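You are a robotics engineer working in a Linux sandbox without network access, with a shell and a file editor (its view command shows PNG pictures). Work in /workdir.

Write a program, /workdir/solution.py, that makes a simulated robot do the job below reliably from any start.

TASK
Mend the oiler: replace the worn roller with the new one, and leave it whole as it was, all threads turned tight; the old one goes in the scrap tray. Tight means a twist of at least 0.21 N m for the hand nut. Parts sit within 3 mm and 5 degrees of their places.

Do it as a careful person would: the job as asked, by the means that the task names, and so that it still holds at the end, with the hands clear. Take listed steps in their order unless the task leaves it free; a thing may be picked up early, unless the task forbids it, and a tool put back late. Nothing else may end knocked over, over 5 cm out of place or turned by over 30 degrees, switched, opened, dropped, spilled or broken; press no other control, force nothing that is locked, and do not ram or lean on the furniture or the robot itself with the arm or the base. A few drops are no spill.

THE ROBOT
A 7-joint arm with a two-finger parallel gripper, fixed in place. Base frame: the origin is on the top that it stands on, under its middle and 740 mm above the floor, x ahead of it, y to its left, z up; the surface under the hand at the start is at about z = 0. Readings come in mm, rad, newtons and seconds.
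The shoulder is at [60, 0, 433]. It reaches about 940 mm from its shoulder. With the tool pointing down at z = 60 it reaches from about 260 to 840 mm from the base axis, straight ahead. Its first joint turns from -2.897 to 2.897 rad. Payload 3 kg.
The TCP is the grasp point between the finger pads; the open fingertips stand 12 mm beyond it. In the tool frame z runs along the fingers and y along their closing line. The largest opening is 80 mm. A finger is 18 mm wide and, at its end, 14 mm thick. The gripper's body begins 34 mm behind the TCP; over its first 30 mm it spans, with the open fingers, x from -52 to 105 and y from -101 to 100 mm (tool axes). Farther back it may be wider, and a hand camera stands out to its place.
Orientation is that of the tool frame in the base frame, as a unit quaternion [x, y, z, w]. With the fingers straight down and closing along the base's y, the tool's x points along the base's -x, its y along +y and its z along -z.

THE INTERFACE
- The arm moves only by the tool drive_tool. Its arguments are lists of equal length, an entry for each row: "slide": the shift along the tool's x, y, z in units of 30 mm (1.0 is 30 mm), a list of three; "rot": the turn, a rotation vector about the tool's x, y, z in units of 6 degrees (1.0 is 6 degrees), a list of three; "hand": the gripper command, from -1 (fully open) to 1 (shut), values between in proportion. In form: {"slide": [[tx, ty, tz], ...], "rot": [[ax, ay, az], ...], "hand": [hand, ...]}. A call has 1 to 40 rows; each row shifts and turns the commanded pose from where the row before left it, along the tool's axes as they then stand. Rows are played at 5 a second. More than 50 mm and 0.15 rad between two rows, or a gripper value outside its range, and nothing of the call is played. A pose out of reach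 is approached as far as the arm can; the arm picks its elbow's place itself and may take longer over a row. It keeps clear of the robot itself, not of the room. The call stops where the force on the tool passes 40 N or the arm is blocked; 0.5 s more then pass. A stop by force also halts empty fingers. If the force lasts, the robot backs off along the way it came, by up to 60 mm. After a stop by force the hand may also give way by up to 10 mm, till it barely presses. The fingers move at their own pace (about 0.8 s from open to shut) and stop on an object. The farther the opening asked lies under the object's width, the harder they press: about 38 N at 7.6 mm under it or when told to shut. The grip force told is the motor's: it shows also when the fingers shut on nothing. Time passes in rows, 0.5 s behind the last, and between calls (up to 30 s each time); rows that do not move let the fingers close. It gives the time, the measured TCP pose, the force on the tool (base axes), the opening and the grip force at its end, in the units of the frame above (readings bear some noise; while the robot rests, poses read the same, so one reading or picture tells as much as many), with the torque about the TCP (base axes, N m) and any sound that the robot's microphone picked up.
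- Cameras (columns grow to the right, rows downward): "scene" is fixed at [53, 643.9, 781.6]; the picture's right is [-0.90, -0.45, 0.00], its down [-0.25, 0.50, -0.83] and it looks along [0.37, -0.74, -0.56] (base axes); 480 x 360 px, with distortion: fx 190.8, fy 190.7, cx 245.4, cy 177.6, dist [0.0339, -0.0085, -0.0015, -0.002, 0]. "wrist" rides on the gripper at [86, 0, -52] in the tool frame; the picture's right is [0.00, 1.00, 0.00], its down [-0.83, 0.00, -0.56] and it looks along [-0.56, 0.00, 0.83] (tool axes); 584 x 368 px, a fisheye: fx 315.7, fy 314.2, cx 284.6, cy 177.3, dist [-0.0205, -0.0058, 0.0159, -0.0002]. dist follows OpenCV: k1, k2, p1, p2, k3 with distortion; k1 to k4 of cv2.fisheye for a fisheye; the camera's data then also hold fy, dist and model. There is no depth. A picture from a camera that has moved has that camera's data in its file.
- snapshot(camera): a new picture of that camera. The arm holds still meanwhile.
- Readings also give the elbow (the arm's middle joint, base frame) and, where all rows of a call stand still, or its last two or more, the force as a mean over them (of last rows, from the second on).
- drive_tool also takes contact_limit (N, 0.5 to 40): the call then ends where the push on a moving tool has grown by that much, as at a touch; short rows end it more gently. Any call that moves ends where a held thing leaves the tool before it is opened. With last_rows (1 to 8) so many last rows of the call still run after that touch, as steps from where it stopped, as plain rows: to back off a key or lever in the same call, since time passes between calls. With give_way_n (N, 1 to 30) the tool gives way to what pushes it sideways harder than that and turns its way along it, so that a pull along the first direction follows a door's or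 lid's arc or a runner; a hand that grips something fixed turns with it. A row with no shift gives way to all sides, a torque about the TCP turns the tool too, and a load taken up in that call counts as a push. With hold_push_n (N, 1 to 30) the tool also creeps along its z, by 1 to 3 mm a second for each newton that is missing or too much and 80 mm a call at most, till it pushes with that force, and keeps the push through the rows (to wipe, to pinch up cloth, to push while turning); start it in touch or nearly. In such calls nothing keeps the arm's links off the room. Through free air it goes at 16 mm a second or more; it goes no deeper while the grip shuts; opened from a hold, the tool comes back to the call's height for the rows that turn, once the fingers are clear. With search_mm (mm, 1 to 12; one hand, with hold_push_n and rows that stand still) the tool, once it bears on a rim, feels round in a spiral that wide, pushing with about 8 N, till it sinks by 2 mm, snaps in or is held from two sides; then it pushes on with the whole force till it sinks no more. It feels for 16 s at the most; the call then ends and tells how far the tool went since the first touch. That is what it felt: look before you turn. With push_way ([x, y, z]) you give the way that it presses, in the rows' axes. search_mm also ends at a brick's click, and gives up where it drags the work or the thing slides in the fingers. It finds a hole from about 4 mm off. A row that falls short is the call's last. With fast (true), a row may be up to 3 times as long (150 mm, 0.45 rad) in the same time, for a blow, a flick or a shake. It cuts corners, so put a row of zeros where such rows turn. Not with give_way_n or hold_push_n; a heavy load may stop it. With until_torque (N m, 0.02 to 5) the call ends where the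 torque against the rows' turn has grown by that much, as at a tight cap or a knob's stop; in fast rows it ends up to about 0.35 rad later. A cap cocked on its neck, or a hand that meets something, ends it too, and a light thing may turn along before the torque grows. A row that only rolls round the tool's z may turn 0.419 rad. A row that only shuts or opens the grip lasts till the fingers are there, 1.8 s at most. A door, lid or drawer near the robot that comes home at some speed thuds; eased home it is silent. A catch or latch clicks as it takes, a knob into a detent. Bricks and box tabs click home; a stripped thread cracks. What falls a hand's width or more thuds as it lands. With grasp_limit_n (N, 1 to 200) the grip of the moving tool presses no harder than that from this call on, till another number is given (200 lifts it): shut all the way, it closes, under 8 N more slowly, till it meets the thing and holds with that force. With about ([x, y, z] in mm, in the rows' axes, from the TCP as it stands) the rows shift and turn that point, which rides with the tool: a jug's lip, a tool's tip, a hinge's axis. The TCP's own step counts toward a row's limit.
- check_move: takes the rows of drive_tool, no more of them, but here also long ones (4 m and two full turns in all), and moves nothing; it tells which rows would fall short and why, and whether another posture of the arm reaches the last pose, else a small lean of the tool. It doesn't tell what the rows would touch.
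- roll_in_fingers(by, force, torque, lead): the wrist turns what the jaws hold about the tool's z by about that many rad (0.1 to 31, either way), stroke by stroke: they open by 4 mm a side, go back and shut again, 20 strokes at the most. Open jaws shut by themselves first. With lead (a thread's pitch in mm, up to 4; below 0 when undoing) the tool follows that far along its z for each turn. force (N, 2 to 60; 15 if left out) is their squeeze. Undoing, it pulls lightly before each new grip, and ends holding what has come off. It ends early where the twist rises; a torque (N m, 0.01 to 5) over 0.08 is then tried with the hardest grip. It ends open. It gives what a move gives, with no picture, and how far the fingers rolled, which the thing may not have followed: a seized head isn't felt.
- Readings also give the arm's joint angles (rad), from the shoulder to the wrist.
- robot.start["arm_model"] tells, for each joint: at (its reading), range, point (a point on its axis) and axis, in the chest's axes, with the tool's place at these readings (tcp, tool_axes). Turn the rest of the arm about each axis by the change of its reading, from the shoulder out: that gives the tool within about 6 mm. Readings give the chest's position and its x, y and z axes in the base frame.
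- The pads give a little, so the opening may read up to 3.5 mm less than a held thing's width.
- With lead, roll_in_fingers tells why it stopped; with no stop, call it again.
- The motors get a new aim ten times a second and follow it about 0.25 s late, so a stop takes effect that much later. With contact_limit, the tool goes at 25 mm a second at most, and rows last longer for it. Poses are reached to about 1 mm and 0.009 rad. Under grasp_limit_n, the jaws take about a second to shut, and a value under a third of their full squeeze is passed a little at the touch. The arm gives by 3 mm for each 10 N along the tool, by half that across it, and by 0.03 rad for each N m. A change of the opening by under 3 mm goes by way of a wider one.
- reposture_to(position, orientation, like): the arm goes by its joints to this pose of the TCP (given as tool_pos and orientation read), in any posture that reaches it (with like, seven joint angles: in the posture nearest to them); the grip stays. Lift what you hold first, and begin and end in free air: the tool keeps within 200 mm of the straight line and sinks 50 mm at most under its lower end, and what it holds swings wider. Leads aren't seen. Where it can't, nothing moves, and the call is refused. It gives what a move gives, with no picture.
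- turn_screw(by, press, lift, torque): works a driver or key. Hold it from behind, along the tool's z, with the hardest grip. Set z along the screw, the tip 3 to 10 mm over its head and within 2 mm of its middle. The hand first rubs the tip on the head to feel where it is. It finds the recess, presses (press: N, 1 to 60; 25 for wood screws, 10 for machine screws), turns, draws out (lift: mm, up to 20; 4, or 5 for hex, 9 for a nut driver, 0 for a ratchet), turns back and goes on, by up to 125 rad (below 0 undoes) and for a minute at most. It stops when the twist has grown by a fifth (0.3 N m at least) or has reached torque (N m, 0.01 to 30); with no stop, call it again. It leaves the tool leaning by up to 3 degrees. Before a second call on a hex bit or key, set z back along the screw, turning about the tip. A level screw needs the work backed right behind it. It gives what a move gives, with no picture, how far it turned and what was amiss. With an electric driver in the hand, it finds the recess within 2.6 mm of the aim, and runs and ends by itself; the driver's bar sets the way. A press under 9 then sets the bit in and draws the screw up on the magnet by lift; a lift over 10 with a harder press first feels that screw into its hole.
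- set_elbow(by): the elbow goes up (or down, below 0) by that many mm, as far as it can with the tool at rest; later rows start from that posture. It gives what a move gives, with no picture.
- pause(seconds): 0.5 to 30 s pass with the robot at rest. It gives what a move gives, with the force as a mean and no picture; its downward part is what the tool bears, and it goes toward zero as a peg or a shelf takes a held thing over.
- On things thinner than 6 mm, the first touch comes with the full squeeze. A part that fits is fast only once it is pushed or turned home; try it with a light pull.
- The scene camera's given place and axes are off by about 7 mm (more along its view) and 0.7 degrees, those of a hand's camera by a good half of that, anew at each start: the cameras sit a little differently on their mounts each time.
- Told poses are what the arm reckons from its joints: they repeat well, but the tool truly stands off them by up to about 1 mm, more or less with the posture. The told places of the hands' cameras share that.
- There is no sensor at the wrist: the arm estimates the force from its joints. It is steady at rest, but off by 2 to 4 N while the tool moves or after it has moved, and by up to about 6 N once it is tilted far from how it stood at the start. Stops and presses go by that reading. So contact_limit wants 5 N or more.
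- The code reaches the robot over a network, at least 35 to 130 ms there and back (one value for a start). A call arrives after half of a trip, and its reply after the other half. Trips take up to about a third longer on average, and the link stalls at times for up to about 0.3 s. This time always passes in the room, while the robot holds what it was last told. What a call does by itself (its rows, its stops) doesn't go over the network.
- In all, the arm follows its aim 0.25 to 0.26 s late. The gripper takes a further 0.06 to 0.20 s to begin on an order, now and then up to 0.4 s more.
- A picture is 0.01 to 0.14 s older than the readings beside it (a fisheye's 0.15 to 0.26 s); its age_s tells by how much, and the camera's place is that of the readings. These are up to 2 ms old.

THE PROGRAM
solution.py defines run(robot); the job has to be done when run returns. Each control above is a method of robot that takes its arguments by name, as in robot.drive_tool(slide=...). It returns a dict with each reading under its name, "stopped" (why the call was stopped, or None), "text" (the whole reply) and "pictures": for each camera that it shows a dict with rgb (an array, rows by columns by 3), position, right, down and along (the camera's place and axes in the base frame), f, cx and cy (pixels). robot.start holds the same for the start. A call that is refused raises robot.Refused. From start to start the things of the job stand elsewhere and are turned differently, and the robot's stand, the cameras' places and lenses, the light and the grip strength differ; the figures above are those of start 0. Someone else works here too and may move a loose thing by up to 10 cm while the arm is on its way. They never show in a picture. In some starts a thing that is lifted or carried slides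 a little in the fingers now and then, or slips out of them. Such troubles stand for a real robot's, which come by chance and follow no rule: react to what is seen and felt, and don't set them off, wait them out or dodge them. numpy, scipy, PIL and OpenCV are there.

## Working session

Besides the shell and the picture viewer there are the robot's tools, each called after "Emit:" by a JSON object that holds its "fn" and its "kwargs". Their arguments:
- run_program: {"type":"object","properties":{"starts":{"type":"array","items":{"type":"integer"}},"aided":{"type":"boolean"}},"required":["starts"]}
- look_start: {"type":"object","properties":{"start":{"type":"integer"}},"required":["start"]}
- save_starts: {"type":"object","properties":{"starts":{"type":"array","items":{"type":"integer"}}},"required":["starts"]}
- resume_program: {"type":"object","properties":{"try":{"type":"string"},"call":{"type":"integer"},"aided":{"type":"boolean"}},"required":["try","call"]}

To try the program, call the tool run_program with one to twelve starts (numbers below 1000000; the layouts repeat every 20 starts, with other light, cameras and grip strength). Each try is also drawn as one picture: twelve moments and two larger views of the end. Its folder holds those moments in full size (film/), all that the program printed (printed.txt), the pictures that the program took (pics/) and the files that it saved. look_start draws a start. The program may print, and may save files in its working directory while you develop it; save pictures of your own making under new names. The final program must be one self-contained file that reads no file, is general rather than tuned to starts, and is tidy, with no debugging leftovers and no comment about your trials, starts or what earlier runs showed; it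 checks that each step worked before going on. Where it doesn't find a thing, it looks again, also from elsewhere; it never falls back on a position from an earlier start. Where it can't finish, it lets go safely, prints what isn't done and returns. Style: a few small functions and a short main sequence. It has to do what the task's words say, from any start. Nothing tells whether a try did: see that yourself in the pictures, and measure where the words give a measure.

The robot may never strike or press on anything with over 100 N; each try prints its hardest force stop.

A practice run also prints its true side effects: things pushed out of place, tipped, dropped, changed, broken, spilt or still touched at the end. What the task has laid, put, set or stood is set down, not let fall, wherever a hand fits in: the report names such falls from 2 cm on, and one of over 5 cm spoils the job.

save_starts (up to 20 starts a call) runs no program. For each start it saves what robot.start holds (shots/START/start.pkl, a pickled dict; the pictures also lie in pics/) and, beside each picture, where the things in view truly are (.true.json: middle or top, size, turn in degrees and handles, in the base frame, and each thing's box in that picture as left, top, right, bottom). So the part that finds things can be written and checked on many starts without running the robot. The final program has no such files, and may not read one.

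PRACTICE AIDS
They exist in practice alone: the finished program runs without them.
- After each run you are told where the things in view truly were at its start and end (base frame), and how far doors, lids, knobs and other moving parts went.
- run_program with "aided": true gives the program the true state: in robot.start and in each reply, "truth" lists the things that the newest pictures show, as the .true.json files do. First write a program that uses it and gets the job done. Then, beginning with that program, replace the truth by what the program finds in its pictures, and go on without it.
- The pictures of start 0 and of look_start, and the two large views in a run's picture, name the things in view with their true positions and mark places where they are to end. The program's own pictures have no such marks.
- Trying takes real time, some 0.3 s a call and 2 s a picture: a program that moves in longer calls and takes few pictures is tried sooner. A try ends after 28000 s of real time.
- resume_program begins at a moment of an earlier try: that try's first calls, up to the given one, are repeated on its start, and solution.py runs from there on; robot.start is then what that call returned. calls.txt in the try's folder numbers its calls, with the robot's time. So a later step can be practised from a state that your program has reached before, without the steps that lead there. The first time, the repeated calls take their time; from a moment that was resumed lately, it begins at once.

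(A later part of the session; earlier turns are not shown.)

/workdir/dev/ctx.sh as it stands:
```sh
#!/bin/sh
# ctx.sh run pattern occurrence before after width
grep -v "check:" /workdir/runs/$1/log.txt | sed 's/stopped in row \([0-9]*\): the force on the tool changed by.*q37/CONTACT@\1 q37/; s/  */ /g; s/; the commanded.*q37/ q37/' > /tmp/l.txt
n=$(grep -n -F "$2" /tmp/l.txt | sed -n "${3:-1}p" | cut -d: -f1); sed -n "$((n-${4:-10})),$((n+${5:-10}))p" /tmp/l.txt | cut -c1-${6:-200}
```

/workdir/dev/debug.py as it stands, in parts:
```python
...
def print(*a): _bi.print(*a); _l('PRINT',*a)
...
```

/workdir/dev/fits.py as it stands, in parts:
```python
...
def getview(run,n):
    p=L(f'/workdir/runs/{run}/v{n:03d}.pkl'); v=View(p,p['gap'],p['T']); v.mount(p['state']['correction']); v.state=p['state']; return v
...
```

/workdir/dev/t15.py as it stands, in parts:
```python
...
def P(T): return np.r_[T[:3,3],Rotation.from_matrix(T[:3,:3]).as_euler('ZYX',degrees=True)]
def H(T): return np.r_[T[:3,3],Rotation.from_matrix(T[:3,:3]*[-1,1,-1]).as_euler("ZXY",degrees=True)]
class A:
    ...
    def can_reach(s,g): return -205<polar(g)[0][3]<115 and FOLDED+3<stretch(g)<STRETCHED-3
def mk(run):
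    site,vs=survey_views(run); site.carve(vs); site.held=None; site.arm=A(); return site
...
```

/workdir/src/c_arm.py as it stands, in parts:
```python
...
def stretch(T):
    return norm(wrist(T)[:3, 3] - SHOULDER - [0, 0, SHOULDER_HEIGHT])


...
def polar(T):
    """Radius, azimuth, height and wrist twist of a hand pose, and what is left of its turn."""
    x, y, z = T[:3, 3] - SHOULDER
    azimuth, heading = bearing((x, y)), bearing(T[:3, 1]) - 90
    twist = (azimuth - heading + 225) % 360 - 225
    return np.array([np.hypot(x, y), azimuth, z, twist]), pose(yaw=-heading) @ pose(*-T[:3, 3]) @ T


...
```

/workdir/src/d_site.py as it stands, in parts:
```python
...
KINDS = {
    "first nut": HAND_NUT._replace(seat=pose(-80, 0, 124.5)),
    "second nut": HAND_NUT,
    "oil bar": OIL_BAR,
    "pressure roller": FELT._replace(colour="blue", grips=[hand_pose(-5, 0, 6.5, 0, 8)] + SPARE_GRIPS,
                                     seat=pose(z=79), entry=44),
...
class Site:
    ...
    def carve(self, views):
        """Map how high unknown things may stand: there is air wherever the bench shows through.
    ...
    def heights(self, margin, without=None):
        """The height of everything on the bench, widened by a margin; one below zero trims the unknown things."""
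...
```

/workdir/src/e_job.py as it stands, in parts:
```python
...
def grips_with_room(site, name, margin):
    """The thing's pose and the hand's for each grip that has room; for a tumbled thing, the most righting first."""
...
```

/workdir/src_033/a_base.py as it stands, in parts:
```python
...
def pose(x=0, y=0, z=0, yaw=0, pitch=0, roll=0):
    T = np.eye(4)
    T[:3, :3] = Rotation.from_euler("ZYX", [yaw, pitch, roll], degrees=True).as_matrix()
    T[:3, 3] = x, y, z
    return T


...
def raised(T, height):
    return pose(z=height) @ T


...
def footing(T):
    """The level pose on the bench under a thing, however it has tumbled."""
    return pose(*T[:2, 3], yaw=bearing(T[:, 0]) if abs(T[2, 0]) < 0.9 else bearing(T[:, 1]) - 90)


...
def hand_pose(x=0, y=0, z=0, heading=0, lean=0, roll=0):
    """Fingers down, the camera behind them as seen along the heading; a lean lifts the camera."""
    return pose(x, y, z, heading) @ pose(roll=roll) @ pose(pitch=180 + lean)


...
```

Emit:
{"fn": "run_program", "kwargs": {"starts": [143,151,209,152,153,154,155,156,157,158,159,160], "aided": true}}

```text
start 143: the program ran to its end; ended at 1004 s after 530 calls; force stops 0; side effects: none; picture: runs/036_start143/film.png
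truly, at the start (base frame, mm): new roller middle [77.0, -232.0, 21.0], turned -56.0 degrees; oil bar middle [95.0, -550.0, 126.0], turned -90.0 degrees; hand nut middle [95.0, -470.0, 122.0], turned -90.0 degrees; hand nut middle [95.0, -630.0, 122.0], turned -90.0 degrees; scrap tray top [185.0, -825.0, 4.0], turned -93.0 degrees; leaflet middle [430.0, -573.0, 133.0], turned -95.0 degrees
truly, at the end (base frame, mm): new roller middle [95.0, -550.0, 37.0], turned -90.0 degrees; pressure roller middle [95.0, -550.0, 79.0], turned -90.0 degrees; oil bar middle [95.0, -550.0, 126.0], turned -90.0 degrees; hand nut middle [95.0, -470.0, 121.0], turned -122.0 degrees; hand nut middle [95.0, -630.0, 121.0], turned -39.0 degrees; worn roller middle [186.0, -815.0, 25.0], turned 87.0 degrees; scrap tray top [185.0, -825.0, 4.0], turned -93.0 degrees; leaflet middle [430.0, -573.0, 133.0], turned -95.0 degrees; scrap tray middle [185.0, -825.0, 18.0], turned -93.0 degrees
The pressure roller: the arm was stopped on its way.
The worn roller: something lies in the way.
The pressure roller: the pressure roller is not where it was.
The pressure roller: the hand met something on its way down.
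The oiler is mended.
END real 1111 cpu 86

start 151: the program ran to its end; ended at 1023 s after 537 calls; force stops 0; side effects: none; picture: runs/036_start151/film.png
truly, at the start (base frame, mm): new roller middle [695.0, 139.0, 21.0], turned 64.0 degrees; pressure roller middle [385.0, 39.0, 79.0], turned -135.0 degrees; oil bar middle [385.0, 39.0, 126.0], turned -135.0 degrees; hand nut middle [442.0, 95.0, 122.0], turned -135.0 degrees; hand nut middle [329.0, -18.0, 122.0], turned -135.0 degrees; worn roller middle [385.0, 39.0, 37.0], turned -135.0 degrees; scrap tray top [255.0, -219.0, 4.0], turned -138.0 degrees
truly, at the end (base frame, mm): new roller middle [385.0, 38.0, 37.0], turned 45.0 degrees; pressure roller middle [385.0, 39.0, 79.0], turned -135.0 degrees; oil bar middle [386.0, 39.0, 126.0], turned -135.0 degrees; hand nut middle [762.0, 449.0, 8.0], turned 93.0 degrees; hand nut middle [513.0, 280.0, 8.0], turned -137.0 degrees; worn roller middle [254.0, -220.0, 25.0], turned -138.0 degrees; scrap tray top [254.0, -220.0, 4.0], turned -138.0 degrees
The pressure roller: the arm was stopped on its way.
The second nut: the second nut is not where it was.
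The second nut: the hand cannot get at it.
The second nut: the hand cannot get at it.
The second nut: the hand cannot get at it.
The second nut: the hand cannot get at it.
The second nut: the hand cannot get at it.
The second nut: the hand cannot get at it.
The second nut: the hand cannot get at it.
Stopped: the second nut could not be dealt with. Not done: screw_on second nut, screw_on first nut
END real 1158 cpu 174

start 209: the program ran to its end; ended at 899 s after 454 calls; force stops 0; side effects: none; picture: runs/036_start209/film.png
truly, at the start (base frame, mm): new roller middle [228.0, 683.0, 21.0], turned -17.0 degrees; pressure roller middle [245.0, 400.0, 79.0], turned -90.0 degrees; oil bar middle [245.0, 400.0, 126.0], turned -90.0 degrees; hand nut middle [245.0, 480.0, 122.0], turned -90.0 degrees; hand nut middle [245.0, 320.0, 122.0], turned -90.0 degrees; worn roller middle [245.0, 400.0, 37.0], turned -90.0 degrees; scrap tray top [335.0, 125.0, 4.0], turned -93.0 degrees; pawl middle [-30.0, 380.0, 14.0], turned -89.0 degrees
truly, at the end (base frame, mm): new roller middle [245.0, 400.0, 37.0], turned -90.0 degrees; pressure roller middle [245.0, 400.0, 79.0], turned -90.0 degrees; oil bar middle [246.0, 400.0, 126.0], turned -90.0 degrees; hand nut middle [245.0, 480.0, 121.0], turned 8.0 degrees; hand nut middle [245.0, 320.0, 121.0], turned -47.0 degrees; worn roller middle [334.0, 125.0, 25.0], turned -92.0 degrees; scrap tray top [335.0, 125.0, 4.0], turned -93.0 degrees; leaflet middle [520.0, 377.0, 133.0], turned -88.0 degrees; scrap tray middle [335.0, 125.0, 18.0], turned -93.0 degrees; pawl middle [-30.0, 380.0, 14.0], turned -89.0 degrees
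The oil bar: it slipped out of the fingers.
The oiler is mended.
END real 977 cpu 57

start 152: the program ran to its end; ended at 931 s after 477 calls; force stops 0; side effects: none; picture: runs/036_start152/film.png
truly, at the start (base frame, mm): new roller middle [400.0, 272.0, 21.0], turned -147.0 degrees; pressure roller middle [534.0, 244.0, 79.0], turned 45.0 degrees; oil bar middle [534.0, 244.0, 126.0], turned 45.0 degrees; hand nut middle [477.0, 187.0, 122.0], turned 45.0 degrees; hand nut middle [590.0, 301.0, 122.0], turned 45.0 degrees; worn roller middle [534.0, 244.0, 37.0], turned 45.0 degrees; scrap tray top [665.0, 502.0, 4.0], turned 42.0 degrees; leaflet middle [331.0, 525.0, 133.0], turned 37.0 degrees
truly, at the end (base frame, mm): new roller middle [534.0, 244.0, 37.0], turned 45.0 degrees; pressure roller middle [534.0, 243.0, 79.0], turned 45.0 degrees; oil bar middle [534.0, 245.0, 126.0], turned 45.0 degrees; hand nut middle [477.0, 187.0, 121.0], turned 67.0 degrees; hand nut middle [590.0, 301.0, 121.0], turned 126.0 degrees; worn roller middle [666.0, 503.0, 25.0], turned -138.0 degrees; scrap tray top [665.0, 502.0, 4.0], turned 42.0 degrees; pawl middle [742.0, 63.0, 14.0], turned 46.0 degrees; leaflet middle [331.0, 525.0, 133.0], turned 37.0 degrees; scrap tray middle [665.0, 502.0, 18.0], turned 42.0 degrees
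The new roller: it slipped out of the fingers.
The new roller: it no longer lies right in the fingers.
The oiler is mended.
END real 1017 cpu 65

start 153: the program ran to its end; ended at 1386 s after 672 calls; force stops 1, the hardest at 40 N; side effects: none; picture: runs/036_start153/film.png
truly, at the start (base frame, mm): new roller middle [454.0, -270.0, 21.0], turned 132.0 degrees; pressure roller middle [562.0, -216.0, 79.0], turned -45.0 degrees; oil bar middle [562.0, -216.0, 126.0], turned -45.0 degrees; hand nut middle [506.0, -159.0, 122.0], turned -45.0 degrees; hand nut middle [619.0, -272.0, 122.0], turned -45.0 degrees; worn roller middle [562.0, -216.0, 37.0], turned -45.0 degrees; scrap tray top [820.0, -346.0, 4.0], turned -48.0 degrees; pawl middle [382.0, -424.0, 14.0], turned -44.0 degrees
truly, at the end (base frame, mm): new roller middle [562.0, -216.0, 37.0], turned 135.0 degrees; pressure roller middle [562.0, -215.0, 79.0], turned -45.0 degrees; oil bar middle [563.0, -216.0, 126.0], turned -45.0 degrees; hand nut middle [506.0, -159.0, 121.0], turned -178.0 degrees; hand nut middle [619.0, -272.0, 121.0], turned -13.0 degrees; worn roller middle [803.0, -340.0, 25.0], turned 133.0 degrees; scrap tray top [820.0, -347.0, 4.0], turned -48.0 degrees; pawl middle [382.0, -424.0, 14.0], turned -44.0 degrees; leaflet middle [842.0, -65.0, 133.0], turned -39.0 degrees; scrap tray middle [820.0, -347.0, 18.0], turned -48.0 degrees
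The worn roller: the arm was stopped on its way.
The first nut: the arm was stopped on its way.
The first nut: the first nut is not where it was.
The first nut: the arm was stopped on its way.
The oiler is mended.
END real 1448 cpu 114

start 154: the program ran to its end; ended at 935 s after 502 calls; force stops 0; side effects: none; picture: runs/036_start154/film.png
truly, at the start (base frame, mm): new roller middle [326.0, 321.0, 21.0], turned -145.0 degrees; pressure roller middle [450.0, 195.0, 79.0], turned 0.0 degrees; oil bar middle [450.0, 195.0, 126.0], turned 0.0 degrees; hand nut middle [370.0, 195.0, 122.0], turned 0.0 degrees; hand nut middle [530.0, 195.0, 122.0], turned 0.0 degrees; worn roller middle [450.0, 195.0, 37.0], turned 0.0 degrees; scrap tray top [725.0, 285.0, 4.0], turned -3.0 degrees; pawl middle [470.0, -80.0, 14.0], turned 1.0 degrees; scrap tray middle [725.0, 285.0, 18.0], turned -3.0 degrees
truly, at the end (base frame, mm): new roller middle [450.0, 195.0, 37.0], turned 0.0 degrees; pressure roller middle [450.0, 195.0, 79.0], turned 0.0 degrees; oil bar middle [450.0, 195.0, 126.0], turned 0.0 degrees; hand nut middle [370.0, 195.0, 121.0], turned -83.0 degrees; hand nut middle [530.0, 195.0, 121.0], turned 58.0 degrees; worn roller middle [726.0, 285.0, 25.0], turned 177.0 degrees; scrap tray top [725.0, 285.0, 4.0], turned -3.0 degrees; pawl middle [470.0, -80.0, 14.0], turned 1.0 degrees; leaflet middle [515.0, 522.0, 133.0], turned -1.0 degrees; scrap tray middle [725.0, 285.0, 18.0], turned -3.0 degrees
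The new roller: the arm was stopped on its way.
The pressure roller: it slipped out of the fingers.
The oiler is mended.
END real 1017 cpu 68

start 155: the program ran to its end; ended at 926 s after 500 calls; force stops 0; side effects: none; picture: runs/036_start155/film.png
truly, at the start (base frame, mm): new roller middle [527.0, 341.0, 21.0], turned -39.0 degrees; pressure roller middle [550.0, 195.0, 79.0], turned 0.0 degrees; oil bar middle [550.0, 195.0, 126.0], turned 0.0 degrees; hand nut middle [470.0, 195.0, 122.0], turned 0.0 degrees; hand nut middle [630.0, 195.0, 122.0], turned 0.0 degrees; worn roller middle [550.0, 195.0, 37.0], turned 0.0 degrees; scrap tray top [825.0, 285.0, 4.0], turned -3.0 degrees; pawl middle [569.0, -80.0, 14.0], turned 1.0 degrees
truly, at the end (base frame, mm): new roller middle [550.0, 195.0, 37.0], turned 0.0 degrees; pressure roller middle [550.0, 195.0, 79.0], turned 0.0 degrees; oil bar middle [550.0, 195.0, 126.0], turned 0.0 degrees; hand nut middle [470.0, 195.0, 121.0], turned -62.0 degrees; hand nut middle [630.0, 195.0, 121.0], turned 32.0 degrees; worn roller middle [826.0, 284.0, 25.0], turned -3.0 degrees; scrap tray top [825.0, 285.0, 4.0], turned -3.0 degrees; pawl middle [569.0, -80.0, 14.0], turned 1.0 degrees; scrap tray middle [825.0, 285.0, 18.0], turned -3.0 degrees; leaflet middle [640.0, 537.0, 133.0], turned -4.0 degrees
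The oiler is mended.
END real 1036 cpu 72

start 156: the program ran to its end; ended at 936 s after 483 calls; force stops 0; side effects: none; picture: runs/036_start156/film.png
truly, at the start (base frame, mm): new roller middle [347.0, 272.0, 21.0], turned -171.0 degrees; pressure roller middle [322.0, 456.0, 79.0], turned 45.0 degrees; oil bar middle [322.0, 456.0, 126.0], turned 45.0 degrees; hand nut middle [265.0, 400.0, 122.0], turned 45.0 degrees; hand nut middle [378.0, 513.0, 122.0], turned 45.0 degrees; worn roller middle [322.0, 456.0, 37.0], turned 45.0 degrees; scrap tray top [452.0, 714.0, 4.0], turned 42.0 degrees; pawl middle [530.0, 276.0, 14.0], turned 46.0 degrees
truly, at the end (base frame, mm): new roller middle [322.0, 456.0, 37.0], turned -135.0 degrees; pressure roller middle [322.0, 456.0, 79.0], turned 45.0 degrees; oil bar middle [321.0, 457.0, 126.0], turned 45.0 degrees; hand nut middle [265.0, 400.0, 121.0], turned -24.0 degrees; hand nut middle [378.0, 513.0, 121.0], turned -94.0 degrees; worn roller middle [453.0, 714.0, 25.0], turned 42.0 degrees; scrap tray top [452.0, 714.0, 4.0], turned 42.0 degrees; pawl middle [530.0, 276.0, 14.0], turned 46.0 degrees; leaflet middle [195.0, 728.0, 133.0], turned 47.0 degrees; scrap tray middle [452.0, 714.0, 18.0], turned 42.0 degrees
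The worn roller: the arm was stopped on its way.
The oiler is mended.
END real 989 cpu 65

start 157: the program ran to its end; ended at 944 s after 488 calls; force stops 0; side effects: none; picture: runs/036_start157/film.png
truly, at the start (base frame, mm): new roller middle [369.0, 273.0, 21.0], turned 179.0 degrees; pressure roller middle [450.0, 145.0, 79.0], turned 0.0 degrees; oil bar middle [450.0, 145.0, 126.0], turned 0.0 degrees; hand nut middle [370.0, 145.0, 122.0], turned 0.0 degrees; hand nut middle [530.0, 145.0, 122.0], turned 0.0 degrees; worn roller middle [450.0, 145.0, 37.0], turned 0.0 degrees; scrap tray top [725.0, 235.0, 4.0], turned -3.0 degrees; leaflet middle [354.0, 454.0, 133.0], turned 7.0 degrees
truly, at the end (base frame, mm): new roller middle [450.0, 144.0, 37.0], turned -180.0 degrees; pressure roller middle [450.0, 145.0, 79.0], turned 0.0 degrees; oil bar middle [449.0, 145.0, 126.0], turned 0.0 degrees; hand nut middle [370.0, 145.0, 121.0], turned -135.0 degrees; hand nut middle [530.0, 145.0, 121.0], turned -62.0 degrees; worn roller middle [726.0, 235.0, 25.0], turned -3.0 degrees; scrap tray top [726.0, 235.0, 4.0], turned -3.0 degrees; pawl middle [469.0, -130.0, 14.0], turned 1.0 degrees; leaflet middle [354.0, 454.0, 133.0], turned 7.0 degrees; scrap tray middle [726.0, 235.0, 18.0], turned -3.0 degrees
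The oiler is mended.
END real 1028 cpu 70

start 158: the program ran to its end; ended at 933 s after 480 calls; force stops 0; side effects: none; picture: runs/036_start158/film.png
truly, at the start (base frame, mm): new roller middle [284.0, -135.0, 21.0], turned -111.0 degrees; pressure roller middle [491.0, -216.0, 79.0], turned -45.0 degrees; oil bar middle [491.0, -216.0, 126.0], turned -45.0 degrees; hand nut middle [435.0, -159.0, 122.0], turned -45.0 degrees; hand nut middle [548.0, -272.0, 122.0], turned -45.0 degrees; worn roller middle [491.0, -216.0, 37.0], turned -45.0 degrees; scrap tray top [750.0, -346.0, 4.0], turned -48.0 degrees; pawl middle [311.0, -424.0, 14.0], turned -44.0 degrees
truly, at the end (base frame, mm): new roller middle [491.0, -215.0, 37.0], turned 135.0 degrees; pressure roller middle [492.0, -215.0, 79.0], turned -45.0 degrees; oil bar middle [491.0, -215.0, 126.0], turned -45.0 degrees; hand nut middle [435.0, -159.0, 121.0], turned -164.0 degrees; hand nut middle [548.0, -272.0, 121.0], turned -73.0 degrees; worn roller middle [749.0, -347.0, 25.0], turned 132.0 degrees; scrap tray top [750.0, -346.0, 4.0], turned -48.0 degrees; leaflet middle [622.0, 70.0, 133.0], turned -27.0 degrees; scrap tray middle [750.0, -346.0, 18.0], turned -48.0 degrees
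The new roller: the arm was stopped on its way.
The oiler is mended.
END real 1009 cpu 57

start 159: the program ran to its end; ended at 908 s after 479 calls; force stops 1, the hardest at 40 N; side effects: none; picture: runs/036_start159/film.png
truly, at the start (base frame, mm): new roller middle [251.0, 456.0, 21.0], turned 70.0 degrees; pressure roller middle [550.0, 245.0, 79.0], turned 0.0 degrees; oil bar middle [550.0, 245.0, 126.0], turned 0.0 degrees; hand nut middle [470.0, 245.0, 122.0], turned 0.0 degrees; hand nut middle [630.0, 245.0, 122.0], turned 0.0 degrees; worn roller middle [550.0, 245.0, 37.0], turned 0.0 degrees; scrap tray top [825.0, 335.0, 4.0], turned -3.0 degrees; leaflet middle [585.0, 566.0, 133.0], turned 5.0 degrees
truly, at the end (base frame, mm): new roller middle [550.0, 245.0, 37.0], turned 0.0 degrees; pressure roller middle [550.0, 245.0, 79.0], turned 0.0 degrees; oil bar middle [551.0, 245.0, 126.0], turned 0.0 degrees; hand nut middle [470.0, 245.0, 121.0], turned 36.0 degrees; hand nut middle [630.0, 245.0, 121.0], turned -165.0 degrees; worn roller middle [810.0, 327.0, 25.0], turned 177.0 degrees; scrap tray top [825.0, 335.0, 4.0], turned -3.0 degrees; pawl middle [569.0, -30.0, 14.0], turned 1.0 degrees; leaflet middle [585.0, 566.0, 133.0], turned 5.0 degrees; scrap tray middle [825.0, 335.0, 18.0], turned -3.0 degrees
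The oil bar: the oil bar is not where it was.
The oiler is mended.
END real 1030 cpu 60

start 160: the program ran to its end; ended at 934 s after 484 calls; force stops 0; side effects: none; picture: runs/036_start160/film.png
truly, at the start (base frame, mm): new roller middle [508.0, -51.0, 21.0], turned 158.0 degrees; pressure roller middle [456.0, -180.0, 79.0], turned -45.0 degrees; oil bar middle [456.0, -180.0, 126.0], turned -45.0 degrees; hand nut middle [400.0, -124.0, 122.0], turned -45.0 degrees; hand nut middle [513.0, -237.0, 122.0], turned -45.0 degrees; worn roller middle [456.0, -180.0, 37.0], turned -45.0 degrees; scrap tray top [714.0, -311.0, 4.0], turned -48.0 degrees; leaflet middle [758.0, -30.0, 133.0], turned -40.0 degrees; steel strip coil middle [403.0, 445.0, 20.0], turned -45.0 degrees
truly, at the end (base frame, mm): new roller middle [456.0, -180.0, 37.0], turned 135.0 degrees; pressure roller middle [455.0, -180.0, 79.0], turned -45.0 degrees; oil bar middle [456.0, -180.0, 126.0], turned -45.0 degrees; hand nut middle [400.0, -124.0, 121.0], turned -151.0 degrees; hand nut middle [513.0, -237.0, 121.0], turned -80.0 degrees; worn roller middle [714.0, -311.0, 25.0], turned 132.0 degrees; scrap tray top [714.0, -311.0, 4.0], turned -48.0 degrees; pawl middle [275.0, -389.0, 14.0], turned -44.0 degrees; leaflet middle [758.0, -30.0, 133.0], turned -40.0 degrees; scrap tray middle [714.0, -311.0, 18.0], turned -48.0 degrees
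The oiler is mended.
END real 1027 cpu 67
```

```bash
cd /workdir && diff -r src src_033 | head -70; grep -n "PRINT\|DROP" runs/036_start151/log.txt | cut -c1-120 | head -5; grep -n "== park\|== persist" runs/036_start151/log.txt | head -30
```

```text
diff -r src/c_arm.py src_033/c_arm.py
8d7
< ROCKING = [(0, 0), (0, 0), (0, 2.5), (0, -5), (-1.5, 2.5), (3, 0), (-1.5, 0)]
105,115d103
< 
<     def slide(self, height, limit):
<         """Go straight up or down to about a height; a part that wedges in its guides is rocked free."""
<         for pitch, roll in ROCKING:
<             level = raised(footing(self.aim), self.aim[2, 3])
<             if pitch or roll:
<                 self.feel(level @ pose(pitch=pitch, roll=roll) @ inv(level) @ self.aim, 20)
<             self.feel(height - self.aim[2, 3], limit)
<             if abs(self.tool[2, 3] - height) < 8:
<                 return True
<         return False
diff -r src/d_site.py src_033/d_site.py
156,157c156
<                 with suppress(Mishap):
<                     self.travel(goal)
---
>                 self.travel(goal)
diff -r src/e_job.py src_033/e_job.py
27,28c27,28
<     for share in np.linspace(2, 0, 200):
<         tool = hand_pose(heading=heading, lean=min(1, share) * lean, roll=max(0, share - 1) * roll)
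---
>     for share in np.linspace(1, 0, 100):
>         tool = hand_pose(heading=heading, lean=share * lean, roll=share * roll)
298c298,300
<         if not site.arm.slide((seat @ inv(site.in_hand))[2, 3] - 2, 10) or not site.holds():
---
>         bottom = (seat @ inv(site.in_hand))[2, 3]
>         site.arm.feel(bottom - 2 - site.arm.aim[2, 3], 10)
>         if site.arm.tool[2, 3] > bottom + 6 or not site.holds():
427,428c429
<     if not arm.slide(max(175, arm.tool[2, 3] + 10), 25) and arm.reply["stopped"]:
<         raise Mishap("the hand did not come clear")
---
>     arm.feel(max(10, 175 - arm.tool[2, 3]), 25)
471d471
<             get_clear(site)
473,477c473,476
<     with suppress(Mishap):
<         if site.holds():
<             site.arm.slide(15, 8)
<         site.held = None
<         get_clear(site)
---
>     if site.holds():
>         site.arm.feel(15 - site.arm.aim[2, 3], 8)
>     site.held = None
>     get_clear(site)
307:PRINT The pressure roller: the arm was stopped on its way.
423:PRINT The second nut: the second nut is not where it was.
454:PRINT The second nut: the hand cannot get at it.
483:PRINT The second nut: the hand cannot get at it.
512:PRINT The second nut: the hand cannot get at it.
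56:== persist ['first nut'] real 119
112:== park [] real 225
121:== persist ['second nut'] real 243
177:== park [] real 338
186:== persist ['oil bar'] real 355
197:== park [] real 367
206:== persist ['pressure roller'] real 387
217:== park [] real 398
226:== persist ['worn roller'] real 413
246:== persist ['new roller'] real 444
287:== persist ['pressure roller'] real 500
374:== persist ['oil bar'] real 631
414:== persist ['second nut'] real 679
```

```bash
cd /workdir && dev/ctx.sh 036_start151 "PRINT The second nut: the second nut is not" 1 8 60 200 | grep -v "locate"; grep "INHAND.*nut" runs/036_start151/log.txt | cut -c1-220
```

```text
== take ['second nut'] real 679
 592.8 #323 drive n5 [355.9, 65.6, 420.2] F [0.6, -1.1, -0.8] Tz 0.06 gap 50.0 0.0 q37 0.927 0.232 
 596.0 #324 repos n0 [479.87271788397186, 92.77338398876356, 420.0] [-0.10851686245575852, 0.9940946084567394, 6.644741412997913e-18, 6.087073901480937e-17] [np.float64(0.21746195968128865), 0, 0, 2, 
 599.7 #327 drive n15 [568.8, 225.0, 86.8] F [-1.4, 0.2, 1.3] Tz 0.1 gap 50.0 0.0 q37 0.122 -0.211 [ 0.3 0.7 0.1 2.1 -0.2 0.3 -0.2] 
 600.9 #328 drive n1 [568.8, 224.9, 86.8] F [0.0, -0.5, 1.0] Tz 0.09 gap 47.0 0.0 q37 0.122 -0.211 
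 PIC 52
!! MISHAP in take : the second nut is not where it was
PRINT The second nut: the second nut is not where it was.
== recover ['second nut'] real 689
 602.3 #330 drive n1 [568.8, 224.9, 86.8] F [-0.4, -0.4, 1.3] Tz 0.09 gap 61.8 0.0 q37 0.122 -0.211 
 607.0 #331 drive n21 25 [569.1, 224.9, 176.3] F [-0.2, -0.6, -1.2] Tz -0.02 gap 61.8 0.1 q37 0.187 -0.253 [ 0.2 0.5 0.2 2.2 -0.2 0.5 -0.3] 
 609.5 #333 drive n9 [584.0, 227.8, 172.4] F [-0.8, -2.6, 0.2] Tz 0.03 gap 61.8 0.0 q37 0.119 0.047 
 PIC 53
 613.8 #336 drive n17 [562.5, 224.4, 311.1] F [0.6, -1.6, 1.2] Tz 0.13 gap 61.8 0.0 q37 0.045 0.972 [0.3 0.2 0. 2.1 0.5 1. 1. ] 
 PIC 54
 POSTURE second nut [762.19 450.84 4.77 40.66 0.11 179.97] 0.71 truth [([762.0, 449.0, 8.0], 93.0, 180), ([513.0, 280.0, 8.0], -137.0, 0)]
 620.8 #339 drive n19 [673.9, 390.5, 231.4] F [-1.5, -0.9, -1.1] Tz 0.13 gap 61.8 0.1 q37 0.178 0.075 [ 0.4 0.8 0.2 1.4 -0.2 0.9 0.1] 
 PIC 55
 POSTURE second nut [ 761.79 448.37 4.27 43.01 -0.06 -179.59] 0.78 truth [([762.0, 449.0, 8.0], 93.0, 180), ([513.0, 280.0, 8.0], -137.0, 0)]
== take ['second nut'] real 712
 629.4 #342 drive n29 [764.1, 453.8, 315.8] F [2.4, -2.2, -0.2] Tz 0.19 gap 61.8 0.0 q37 0.511 -2.604 [ 0.3 0.9 0.5 1.2 -0.7 0.7 -2.6] 
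 PIC 56
 PIC 57
 PIC 58
 635.9 #347 drive n25 [702.4, 294.5, 267.6] F [2.0, -2.5, 2.6] Tz 0.15 gap 61.8 0.0 q37 0.25 -0.702 [ 0.2 0.6 0.2 1.6 -0.1 0.8 -0.7] 
 PIC 59
 638.5 #350 drive n9 [611.9, 381.8, 268.9] F [-0.2, -1.0, -0.4] Tz 0.18 gap 61.8 0.1 q37 0.099 0.278 
 PIC 60
 641.2 #353 drive n9 [608.1, 507.6, 268.7] F [-1.5, -1.3, 0.0] Tz 0.17 gap 61.8 0.1 q37 -0.047 1.185 
 PIC 61
 PIC 62
 646.5 #357 drive n12 [700.2, 404.8, 155.9] F [-0.6, 0.4, 1.4] Tz 0.09 gap 61.8 0.1 q37 0.122 0.065 
 PIC 63
 POSTURE second nut [761.81 448.5 4.62 35.49 -0.01 179.93] 0.83 truth [([762.0, 449.0, 8.0], 93.0, 180), ([513.0, 280.0, 8.0], -137.0, 0)]
 655.4 #360 drive n27 [730.2, 455.0, 57.0] F [0.8, -1.4, -1.3] Tz 0.18 gap 61.8 0.1 q37 0.169 -1.859 [ 0.5 1.4 0.2 0.9 -0.8 0.6 -1.9] 
 PIC 64
 POSTURE second nut [ 761.75 449.78 5.06 36.17 0.05 -173.77] 0.89 truth [([762.0, 449.0, 8.0], 93.0, 180), ([513.0, 280.0, 8.0], -137.0, 0)]
!! MISHAP in take : the hand cannot get at it
PRINT The second nut: the hand cannot get at it.
== recover ['second nut'] real 765
 660.8 #362 drive n1 [730.1, 455.0, 57.1] F [1.4, -0.9, 0.0] Tz 0.19 gap 77.0 0.1 q37 0.169 -1.859 
 666.7 #363 drive n27 25 [729.9, 455.1, 175.4] F [0.3, -1.1, -0.2] Tz 0.11 gap 77.0 0.0 q37 0.215 -1.883 [ 0.5 1.1 0.2 1.2 -0.8 0.7 -1.9] 
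 672.4 #365 drive n25 [699.8, 405.8, 155.2] F [1.6, -1.1, -0.1] Tz 0.14 gap 77.0 0.1 q37 0.126 0.068 [ 0.5 1. 0.1 1.3 -0.1 0.8 0.1] 
 PIC 65
 POSTURE second nut [762.44 449.28 4.42 35.44 0.12 178.9 ] 0.77 truth [([762.0, 449.0, 8.0], 93.0, 180), ([513.0, 280.0, 8.0], -137.0, 0)]
 680.8 #368 drive n27 [730.0, 455.5, 57.0] F [0.1, -1.9, 0.2] Tz -0.01 gap 77.0 0.1 q37 0.173 -1.855 [ 0.5 1.4 0.2 0.9 -0.8 0.6 -1.9] 
 PIC 66
 POSTURE second nut [ 761.95 448.86 5.24 38.98 0.04 -177.6 ] 0.92 truth [([762.0, 449.0, 8.0], 93.0, 180), ([513.0, 280.0, 8.0], -137.0, 0)]
== take ['second nut'] real 787
 687.4 #371 drive n12 [765.4, 455.0, 316.6] F [-0.3, -1.9, 0.4] Tz 0.32 gap 77.0 0.0 q37 0.476 -2.63 
 PIC 67
 PIC 68
 PIC 69
 693.9 #376 drive n25 [702.9, 294.9, 269.0] F [0.7, -2.2, 1.1] Tz 0.27 gap 77.0 0.1 q37 0.208 -0.716 [ 0.2 0.6 0.2 1.6 -0.1 0.9 -0.7] 
 PIC 70
 696.5 #379 drive n9 [611.5, 381.6, 269.4] F [-0.6, -1.3, -0.1] Tz -0.07 gap 77.0 0.0 q37 0.061 0.262 
 PIC 71
 699.2 #382 drive n9 [608.6, 508.7, 269.0] F [0.9, -1.1, -0.2] Tz 0.04 gap 77.0 0.1 q37 -0.082 1.173 
 PIC 72
 PIC 73
 704.4 #386 drive n12 [699.3, 405.1, 155.0] F [0.8, -1.9, -0.8] Tz 0.2 gap 77.0 0.1 q37 0.096 0.051 
 PIC 74
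 POSTURE second nut [761.46 448.32 4.43 35.1 0.09 174.12] 0.81 truth [([762.0, 449.0, 8.0], 93.0, 180), ([513.0, 280.0, 8.0], -137.0, 0)]
 713.4 #389 drive n27 [729.2, 455.0, 56.9] F [1.6, -2.4, -0.8] Tz 0.1 gap 77.0 0.1 q37 0.154 -1.861 [ 0.5 1.3 0.2 1. -0.8 0.6 -1.9] 
 PIC 75
 POSTURE second nut [ 762.87 449.67 5.68 35.67 0.09 -174.49] 0.9 truth [([762.0, 449.0, 8.0], 93.0, 180), ([513.0, 280.0, 8.0], -137.0, 0)]
!! MISHAP in take : the hand cannot get at it
PRINT The second nut: the hand cannot get at it.
       INHAND first nut [-0.5  -0.19  0.2  -0.39  0.41 -0.  ] oil [-80.31  -1.29 154.34  69.2    0.62  -0.28] truth [([442.0, 95.0, 122.0], -135.0, 0), ([330.0, -19.0, 151.0], -68.0, 0)]
       INHAND first nut [-1.15 -0.29  0.47 -0.27  0.89 -0.  ] oil [258.9   80.62  56.21   0.35   0.25   0.34] truth [([442.0, 95.0, 122.0], -135.0, 0), ([511.0, 280.0, 53.0], -137.0, 1)]
       INHAND second nut [-0.03  0.2  -0.12 -0.02 -0.08  0.  ] oil [ 80.04  -0.27 154.27 119.52  -0.16   0.2 ] truth [([442.0, 95.0, 151.0], -62.0, 0), ([513.0, 280.0, 8.0], -137.0, 0)]
       INHAND second nut [-0.37 -0.04  0.08 -0.08  0.59 -0.  ] oil [259.72  -0.15  55.53   0.45   0.46  -0.11] truth [([569.0, 223.0, 52.0], 179.0, 0), ([513.0, 280.0, 8.0], -137.0, 0)]
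```

```bash
cd /workdir && dev/ctx.sh 036_start151 "PRINT The pressure roller" 1 8 14 220 | grep -v locate; cd dev && cat > t51.py <<'EOF'
from t15 import *
def setup(run,n,lo,hi):
    site=mk(run); v=getview(run,n); site.loose=dict(v.state['loose']); site.seated=v.state['seated']; site.oiler=v.state['oiler']
    site.carve([getview(run,k) for k in range(lo,hi)]); return site
name='second nut'; kind=KINDS[name]
site=setup('036_start151',65,56,63); print(P(site.loose[name]))
for m in (5,-5,-15):
    o=grips_with_room(site,name,m); print(m,len(o),[(H(g)[3:].round(),round(stretch(g)),round(polar(g)[0][3]),bool(site.can_reach(g))) for T,g in o])
place=site.loose[name]
for lean in (0,-25,44):
    print(lean,[round(stretch(raised(footing(place@pose(yaw=t)),10.5)@hand_pose(z=5.5,lean=lean))) for t in kind.turns])
cv2.imwrite('/workdir/pics/a.png',cv2.resize(cv2.applyColorMap(np.uint8(np.clip(site.heights(5),0,290)/290*255),cv2.COLORMAP_JET).transpose(1,0,2)[::-1],None,fx=2,fy=2,interpolation=0))
EOF
python3 t51.py
```

```text
 PIC 36
 INHAND pressure roller [ 0.3 0.04 0.35 0.19 0.18 -0.09] oil [ 158.52 -100.5 66.04 -89.64 0.4 -0.29] truth [([568.0, 81.0, 66.0], 135.0, 0)]
== enter [] real 527
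== line_up [] real 527
 465.9 #252 drive n19 [477.4, 57.5, 167.9] F [-2.8, -1.6, -0.2] Tz -0.02 gap 0.0 27.7 stopped in row 12: the held thing left the tool q37 0.234 0.209 [-0.1 0.3 0.2 2.6 -0.1 0.5 0.2] ['heard: thud']
!! MISHAP in line_up : the arm was stopped on its way
!! MISHAP in enter : the arm was stopped on its way
PRINT The pressure roller: the arm was stopped on its way.
== recover ['pressure roller'] real 530
 466.9 #253 drive n1 [477.5, 57.5, 167.9] F [-2.7, -1.0, -0.6] Tz 0.0 gap 15.1 0.1 q37 0.234 0.209 
 468.4 #254 drive n5 25 [477.8, 58.1, 178.6] F [0.0, -3.4, -0.3] Tz 0.06 gap 15.1 0.0 q37 0.243 0.199 
 471.9 #256 drive n14 [386.8, 33.2, 321.6] F [1.1, -1.1, -0.4] Tz 0.08 gap 15.1 0.2 q37 0.161 0.496 [-0.2 -0.3 0.2 2.7 0.4 1.2 0.5] 
 PIC 37
 475.9 #259 drive n10 [335.1, 85.4, 243.0] F [-1.8, -1.8, 0.7] Tz 0.11 gap 15.1 0.1 OUT q37 -0.944 1.902 
 PIC 38
[ 761.75  449.78    5.06   36.17    0.05 -173.77]
5 8 [(array([ -9.,   0., -25.]), 731, 41, False), (array([ 36.,   0., -25.]), 718, -4, False), (array([171.,   0.,  44.]), 717, -139, False), (array([-144.,    0.,   44.]), 708, -184, False), (array([ 81.,   0., -25.]), 736, -48, False), (array([-99.,   0.,  44.]), 724, 132, False), (array([36.,  0., -0.]), 775, -4, False), (array([81.,  0.,  0.]), 775, -48, False)]
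-5 8 [(array([ -9.,   0., -25.]), 731, 41, False), (array([ 36.,   0., -25.]), 718, -4, False), (array([171.,   0.,  44.]), 717, -139, False), (array([-144.,    0.,   44.]), 708, -184, False), (array([ 81.,   0., -25.]), 736, -48, False), (array([-99.,   0.,  44.]), 724, 132, False), (array([36.,  0., -0.]), 775, -4, False), (array([81.,  0.,  0.]), 775, -48, False)]
-15 12 [(array([ -9.,   0., -25.]), 731, 41, False), (array([ 36.,   0., -25.]), 718, -4, False), (array([171.,   0.,  44.]), 717, -139, False), (array([-144.,    0.,   44.]), 708, -184, False), (array([ 81.,   0., -25.]), 736, -48, False), (array([126.,   0., -25.]), 787, -94, False), (array([-54.,   0.,  44.]), 808, 86, False), (array([-99.,   0.,  44.]), 724, 132, False), (array([-9.,  0., -0.]), 775, 41, False), (array([36.,  0., -0.]), 775, -4, False), (array([81.,  0.,  0.]), 775, -48, False), (array([171.,   0.,   0.]), 775, -139, False)]
0 [775, 775, 775, 775, 775, 775, 775, 775]
-25 [718, 731, 736, 778, 787, 835, 842, 863]
44 [937, 902, 889, 808, 792, 724, 717, 708]
```

View /workdir/runs/036_start151/film.png

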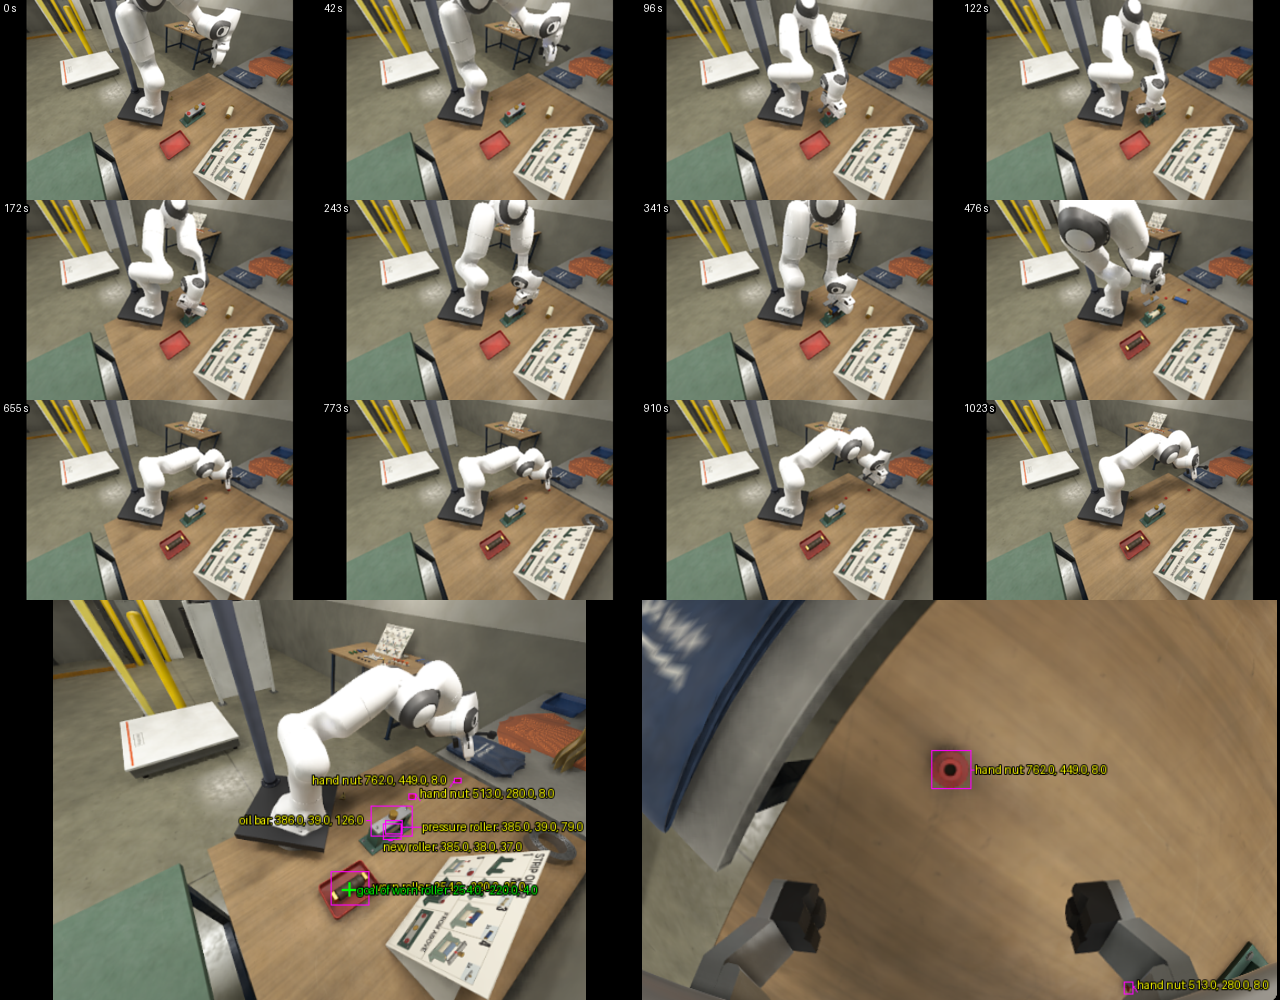

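```bash
cd /workdir && dev/ctx.sh 036_start143 "PRINT The worn roller: something" 1 9 2 200 | grep -v locate; echo ...; dev/ctx.sh 036_start143 "PRINT The pressure roller: the hand met" 1 14 1 200 | grep -v locate; echo ...; dev/ctx.sh 036_start153 "passed its limit" 1 5 3 200 | grep -v locate; echo ...; dev/ctx.sh 036_start159 "passed its limit" 1 5 3 200 | grep -v locate
```

```text
 INHAND worn roller [-0.71 0.48 1.95 0.23 0.4 0.74] oil [ -1.29 0.16 130.7 0.54 0.5 0.49] truth [([94.0, -549.0, 128.0], -90.0, 1)]
== park [] real 421
 380.2 #204 drive n17 [193.9, -356.2, 68.7] F [2.2, 0.6, -0.5] Tz 0.14 gap 39.5 47.6 q37 0.311 0.374 [-1.6 0.6 0.3 2.4 -0.1 0.6 0.4] 
 PIC 22
 INHAND worn roller [-0.28 0.04 0.08 -0.19 0.6 0.11] oil [-159.96 98.24 63.7 -0.65 -0.05 -0.47] truth [([194.0, -391.0, 63.0], -91.0, 1)]
 381.8 #206 drive n2 [194.9, -356.4, 64.2] F [0.1, 0.5, -0.8] Tz -0.03 gap 39.5 47.8 q37 0.309 0.36 
 383.8 #207 drive n11 8 [194.6, -357.3, 39.2] F [-0.8, 1.2, 5.1] Tz 0.04 gap 37.7 47.8 CONTACT@7 q37 0.278 0.36 
!! MISHAP in park : something lies in the way
PRINT The worn roller: something lies in the way.
== recover ['worn roller'] real 433
 390.6 #208 drive n31 25 [195.7, -356.6, 174.9] F [-0.1, 3.0, -2.6] Tz 0.0 gap 37.4 46.8 q37 0.386 0.279 [-1.7 0.3 0.4 2.5 0. 0.8 0.3] 
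...
 508.1 #274 drive n12 [316.6, -241.7, 172.3] F [0.8, 0.6, 3.7] Tz 0.06 gap 74.6 0.1 q37 0.578 0.155 
 PIC 35
 POSTURE pressure roller [ 371.58 -212.03 20.89 -54.02 0.1 0.08] 0.86 truth [([373.0, -212.0, 21.0], -54.0, 0)]
 515.7 #277 drive n20 [344.5, -224.7, 147.4] F [0.6, -0.3, 3.3] Tz 0.03 gap 74.6 0.1 q37 0.269 -0.974 [-1. 0.2 0.3 2.8 -0.4 0.1 -1. ] 
 PIC 36
 POSTURE pressure roller [ 371.83 -211.76 19.8 -54.02 -0.04 0.13] 0.85 truth [([373.0, -212.0, 21.0], -54.0, 0)]
== take ['pressure roller'] real 607
 525.8 #280 drive n22 [333.8, -187.9, 97.8] F [2.4, 1.0, 3.7] Tz -0.01 gap 74.6 0.0 q37 -2.515 -3.302 [ 1.8 -0.6 -2.5 2.9 0.3 -0.6 -3.3] 
 526.8 #281 drive n1 [333.9, -188.0, 98.1] F [2.1, 0.4, 3.9] Tz 0.0 gap 54.6 0.1 q37 -2.513 -3.302 
 PIC 37
 528.3 #283 drive n2 [334.0, -187.2, 93.4] F [2.4, 0.4, 3.6] Tz 0.01 gap 54.6 0.0 q37 -2.69 -3.114 
 529.7 #284 drive n17 10 [337.8, -187.2, 80.6] F [1.7, -1.7, 4.1] Tz 0.14 gap 54.6 0.1 OUT q37 -2.857 -2.957 [ 2.1 -0.6 -2.9 2.9 -0. -0.6 -3. ] 
!! MISHAP in take : the hand met something on its way down
PRINT The pressure roller: the hand met something on its way down.
== recover ['pressure roller'] real 621
...
== straddle ['first nut'] real 1290
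1213.1 #619 drive n5 [505.9, -159.0, 159.8] F [-0.7, 1.8, -1.6] Tz -0.11 gap 39.5 0.2 q37 0.108 -0.705 
1213.9 #620 drive n1 [505.9, -159.0, 159.7] F [-0.7, 1.8, -1.5] Tz -0.09 gap 39.5 0.0 q37 0.108 -0.707 
1214.9 #621 drive n2 [506.1, -158.8, 152.1] F [-1.6, 0.8, -1.1] Tz 0.06 gap 39.5 0.0 q37 0.096 -0.686 
1217.1 #622 drive n8 10 [507.0, -158.3, 129.9] F [0.2, 1.2, -1.6] Tz 0.11 gap 39.5 0.1 q37 0.077 -0.672 
1235.9 #623 roll_ n0 8 25 1.25 0.38 [505.5, -159.1, 131.5] F [-1.4, 1.1, -0.4] Tz -0.07 gap 26.9 20.2 the force on the tool passed its limit at 40 N (the readings are from after the stop); the q37 -0.
1236.8 #624 drive n1 [505.5, -159.1, 131.5] F [-1.6, 1.8, -0.6] Tz -0.01 gap 38.9 0.1 q37 -0.387 1.351 
1239.4 #625 drive n10 15 [505.3, -159.3, 161.9] F [-0.5, 0.8, -1.1] Tz -0.06 gap 38.9 0.0 q37 -0.473 1.415 
1241.2 #626 drive n6 [505.8, -159.2, 162.0] F [-1.0, 2.4, -1.1] Tz 0.04 gap 38.9 0.1 q37 -0.058 -0.497 
...
== straddle ['first nut'] real 938
 809.3 #443 drive n4 [470.7, 245.0, 159.7] F [0.7, -0.4, 0.7] Tz -0.07 gap 39.0 0.0 q37 0.251 -0.59 
 810.1 #444 drive n1 [470.7, 245.0, 159.7] F [0.4, 0.0, 0.6] Tz -0.05 gap 39.0 0.1 q37 0.251 -0.59 
 811.1 #445 drive n2 [470.6, 244.8, 151.9] F [-1.3, -0.3, 1.1] Tz 0.03 gap 39.0 0.0 q37 0.241 -0.586 
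 813.3 #446 drive n8 10 [470.9, 245.7, 130.5] F [0.3, -0.1, 0.4] Tz -0.13 gap 39.0 0.0 q37 0.204 -0.559 
 833.4 #447 roll_ n0 8 25 1.25 0.38 [470.4, 245.2, 130.5] F [0.0, 0.1, 1.6] Tz -0.15 gap 26.9 21.6 the force on the tool passed its limit at 40 N (the readings are from after the stop); the q37 -0.305
 834.9 #448 drive n1 [470.5, 245.3, 130.4] F [0.9, 0.4, 1.1] Tz -0.14 gap 38.6 0.1 q37 -0.305 1.665 
 837.3 #449 drive n9 15 [470.1, 245.3, 160.6] F [0.1, 0.4, -1.1] Tz -0.13 gap 38.6 0.0 q37 -0.377 1.719 
 839.3 #450 drive n7 [470.2, 245.1, 160.4] F [1.1, 1.0, -0.3] Tz -0.24 gap 38.6 0.1 q37 0.108 -0.429 
```

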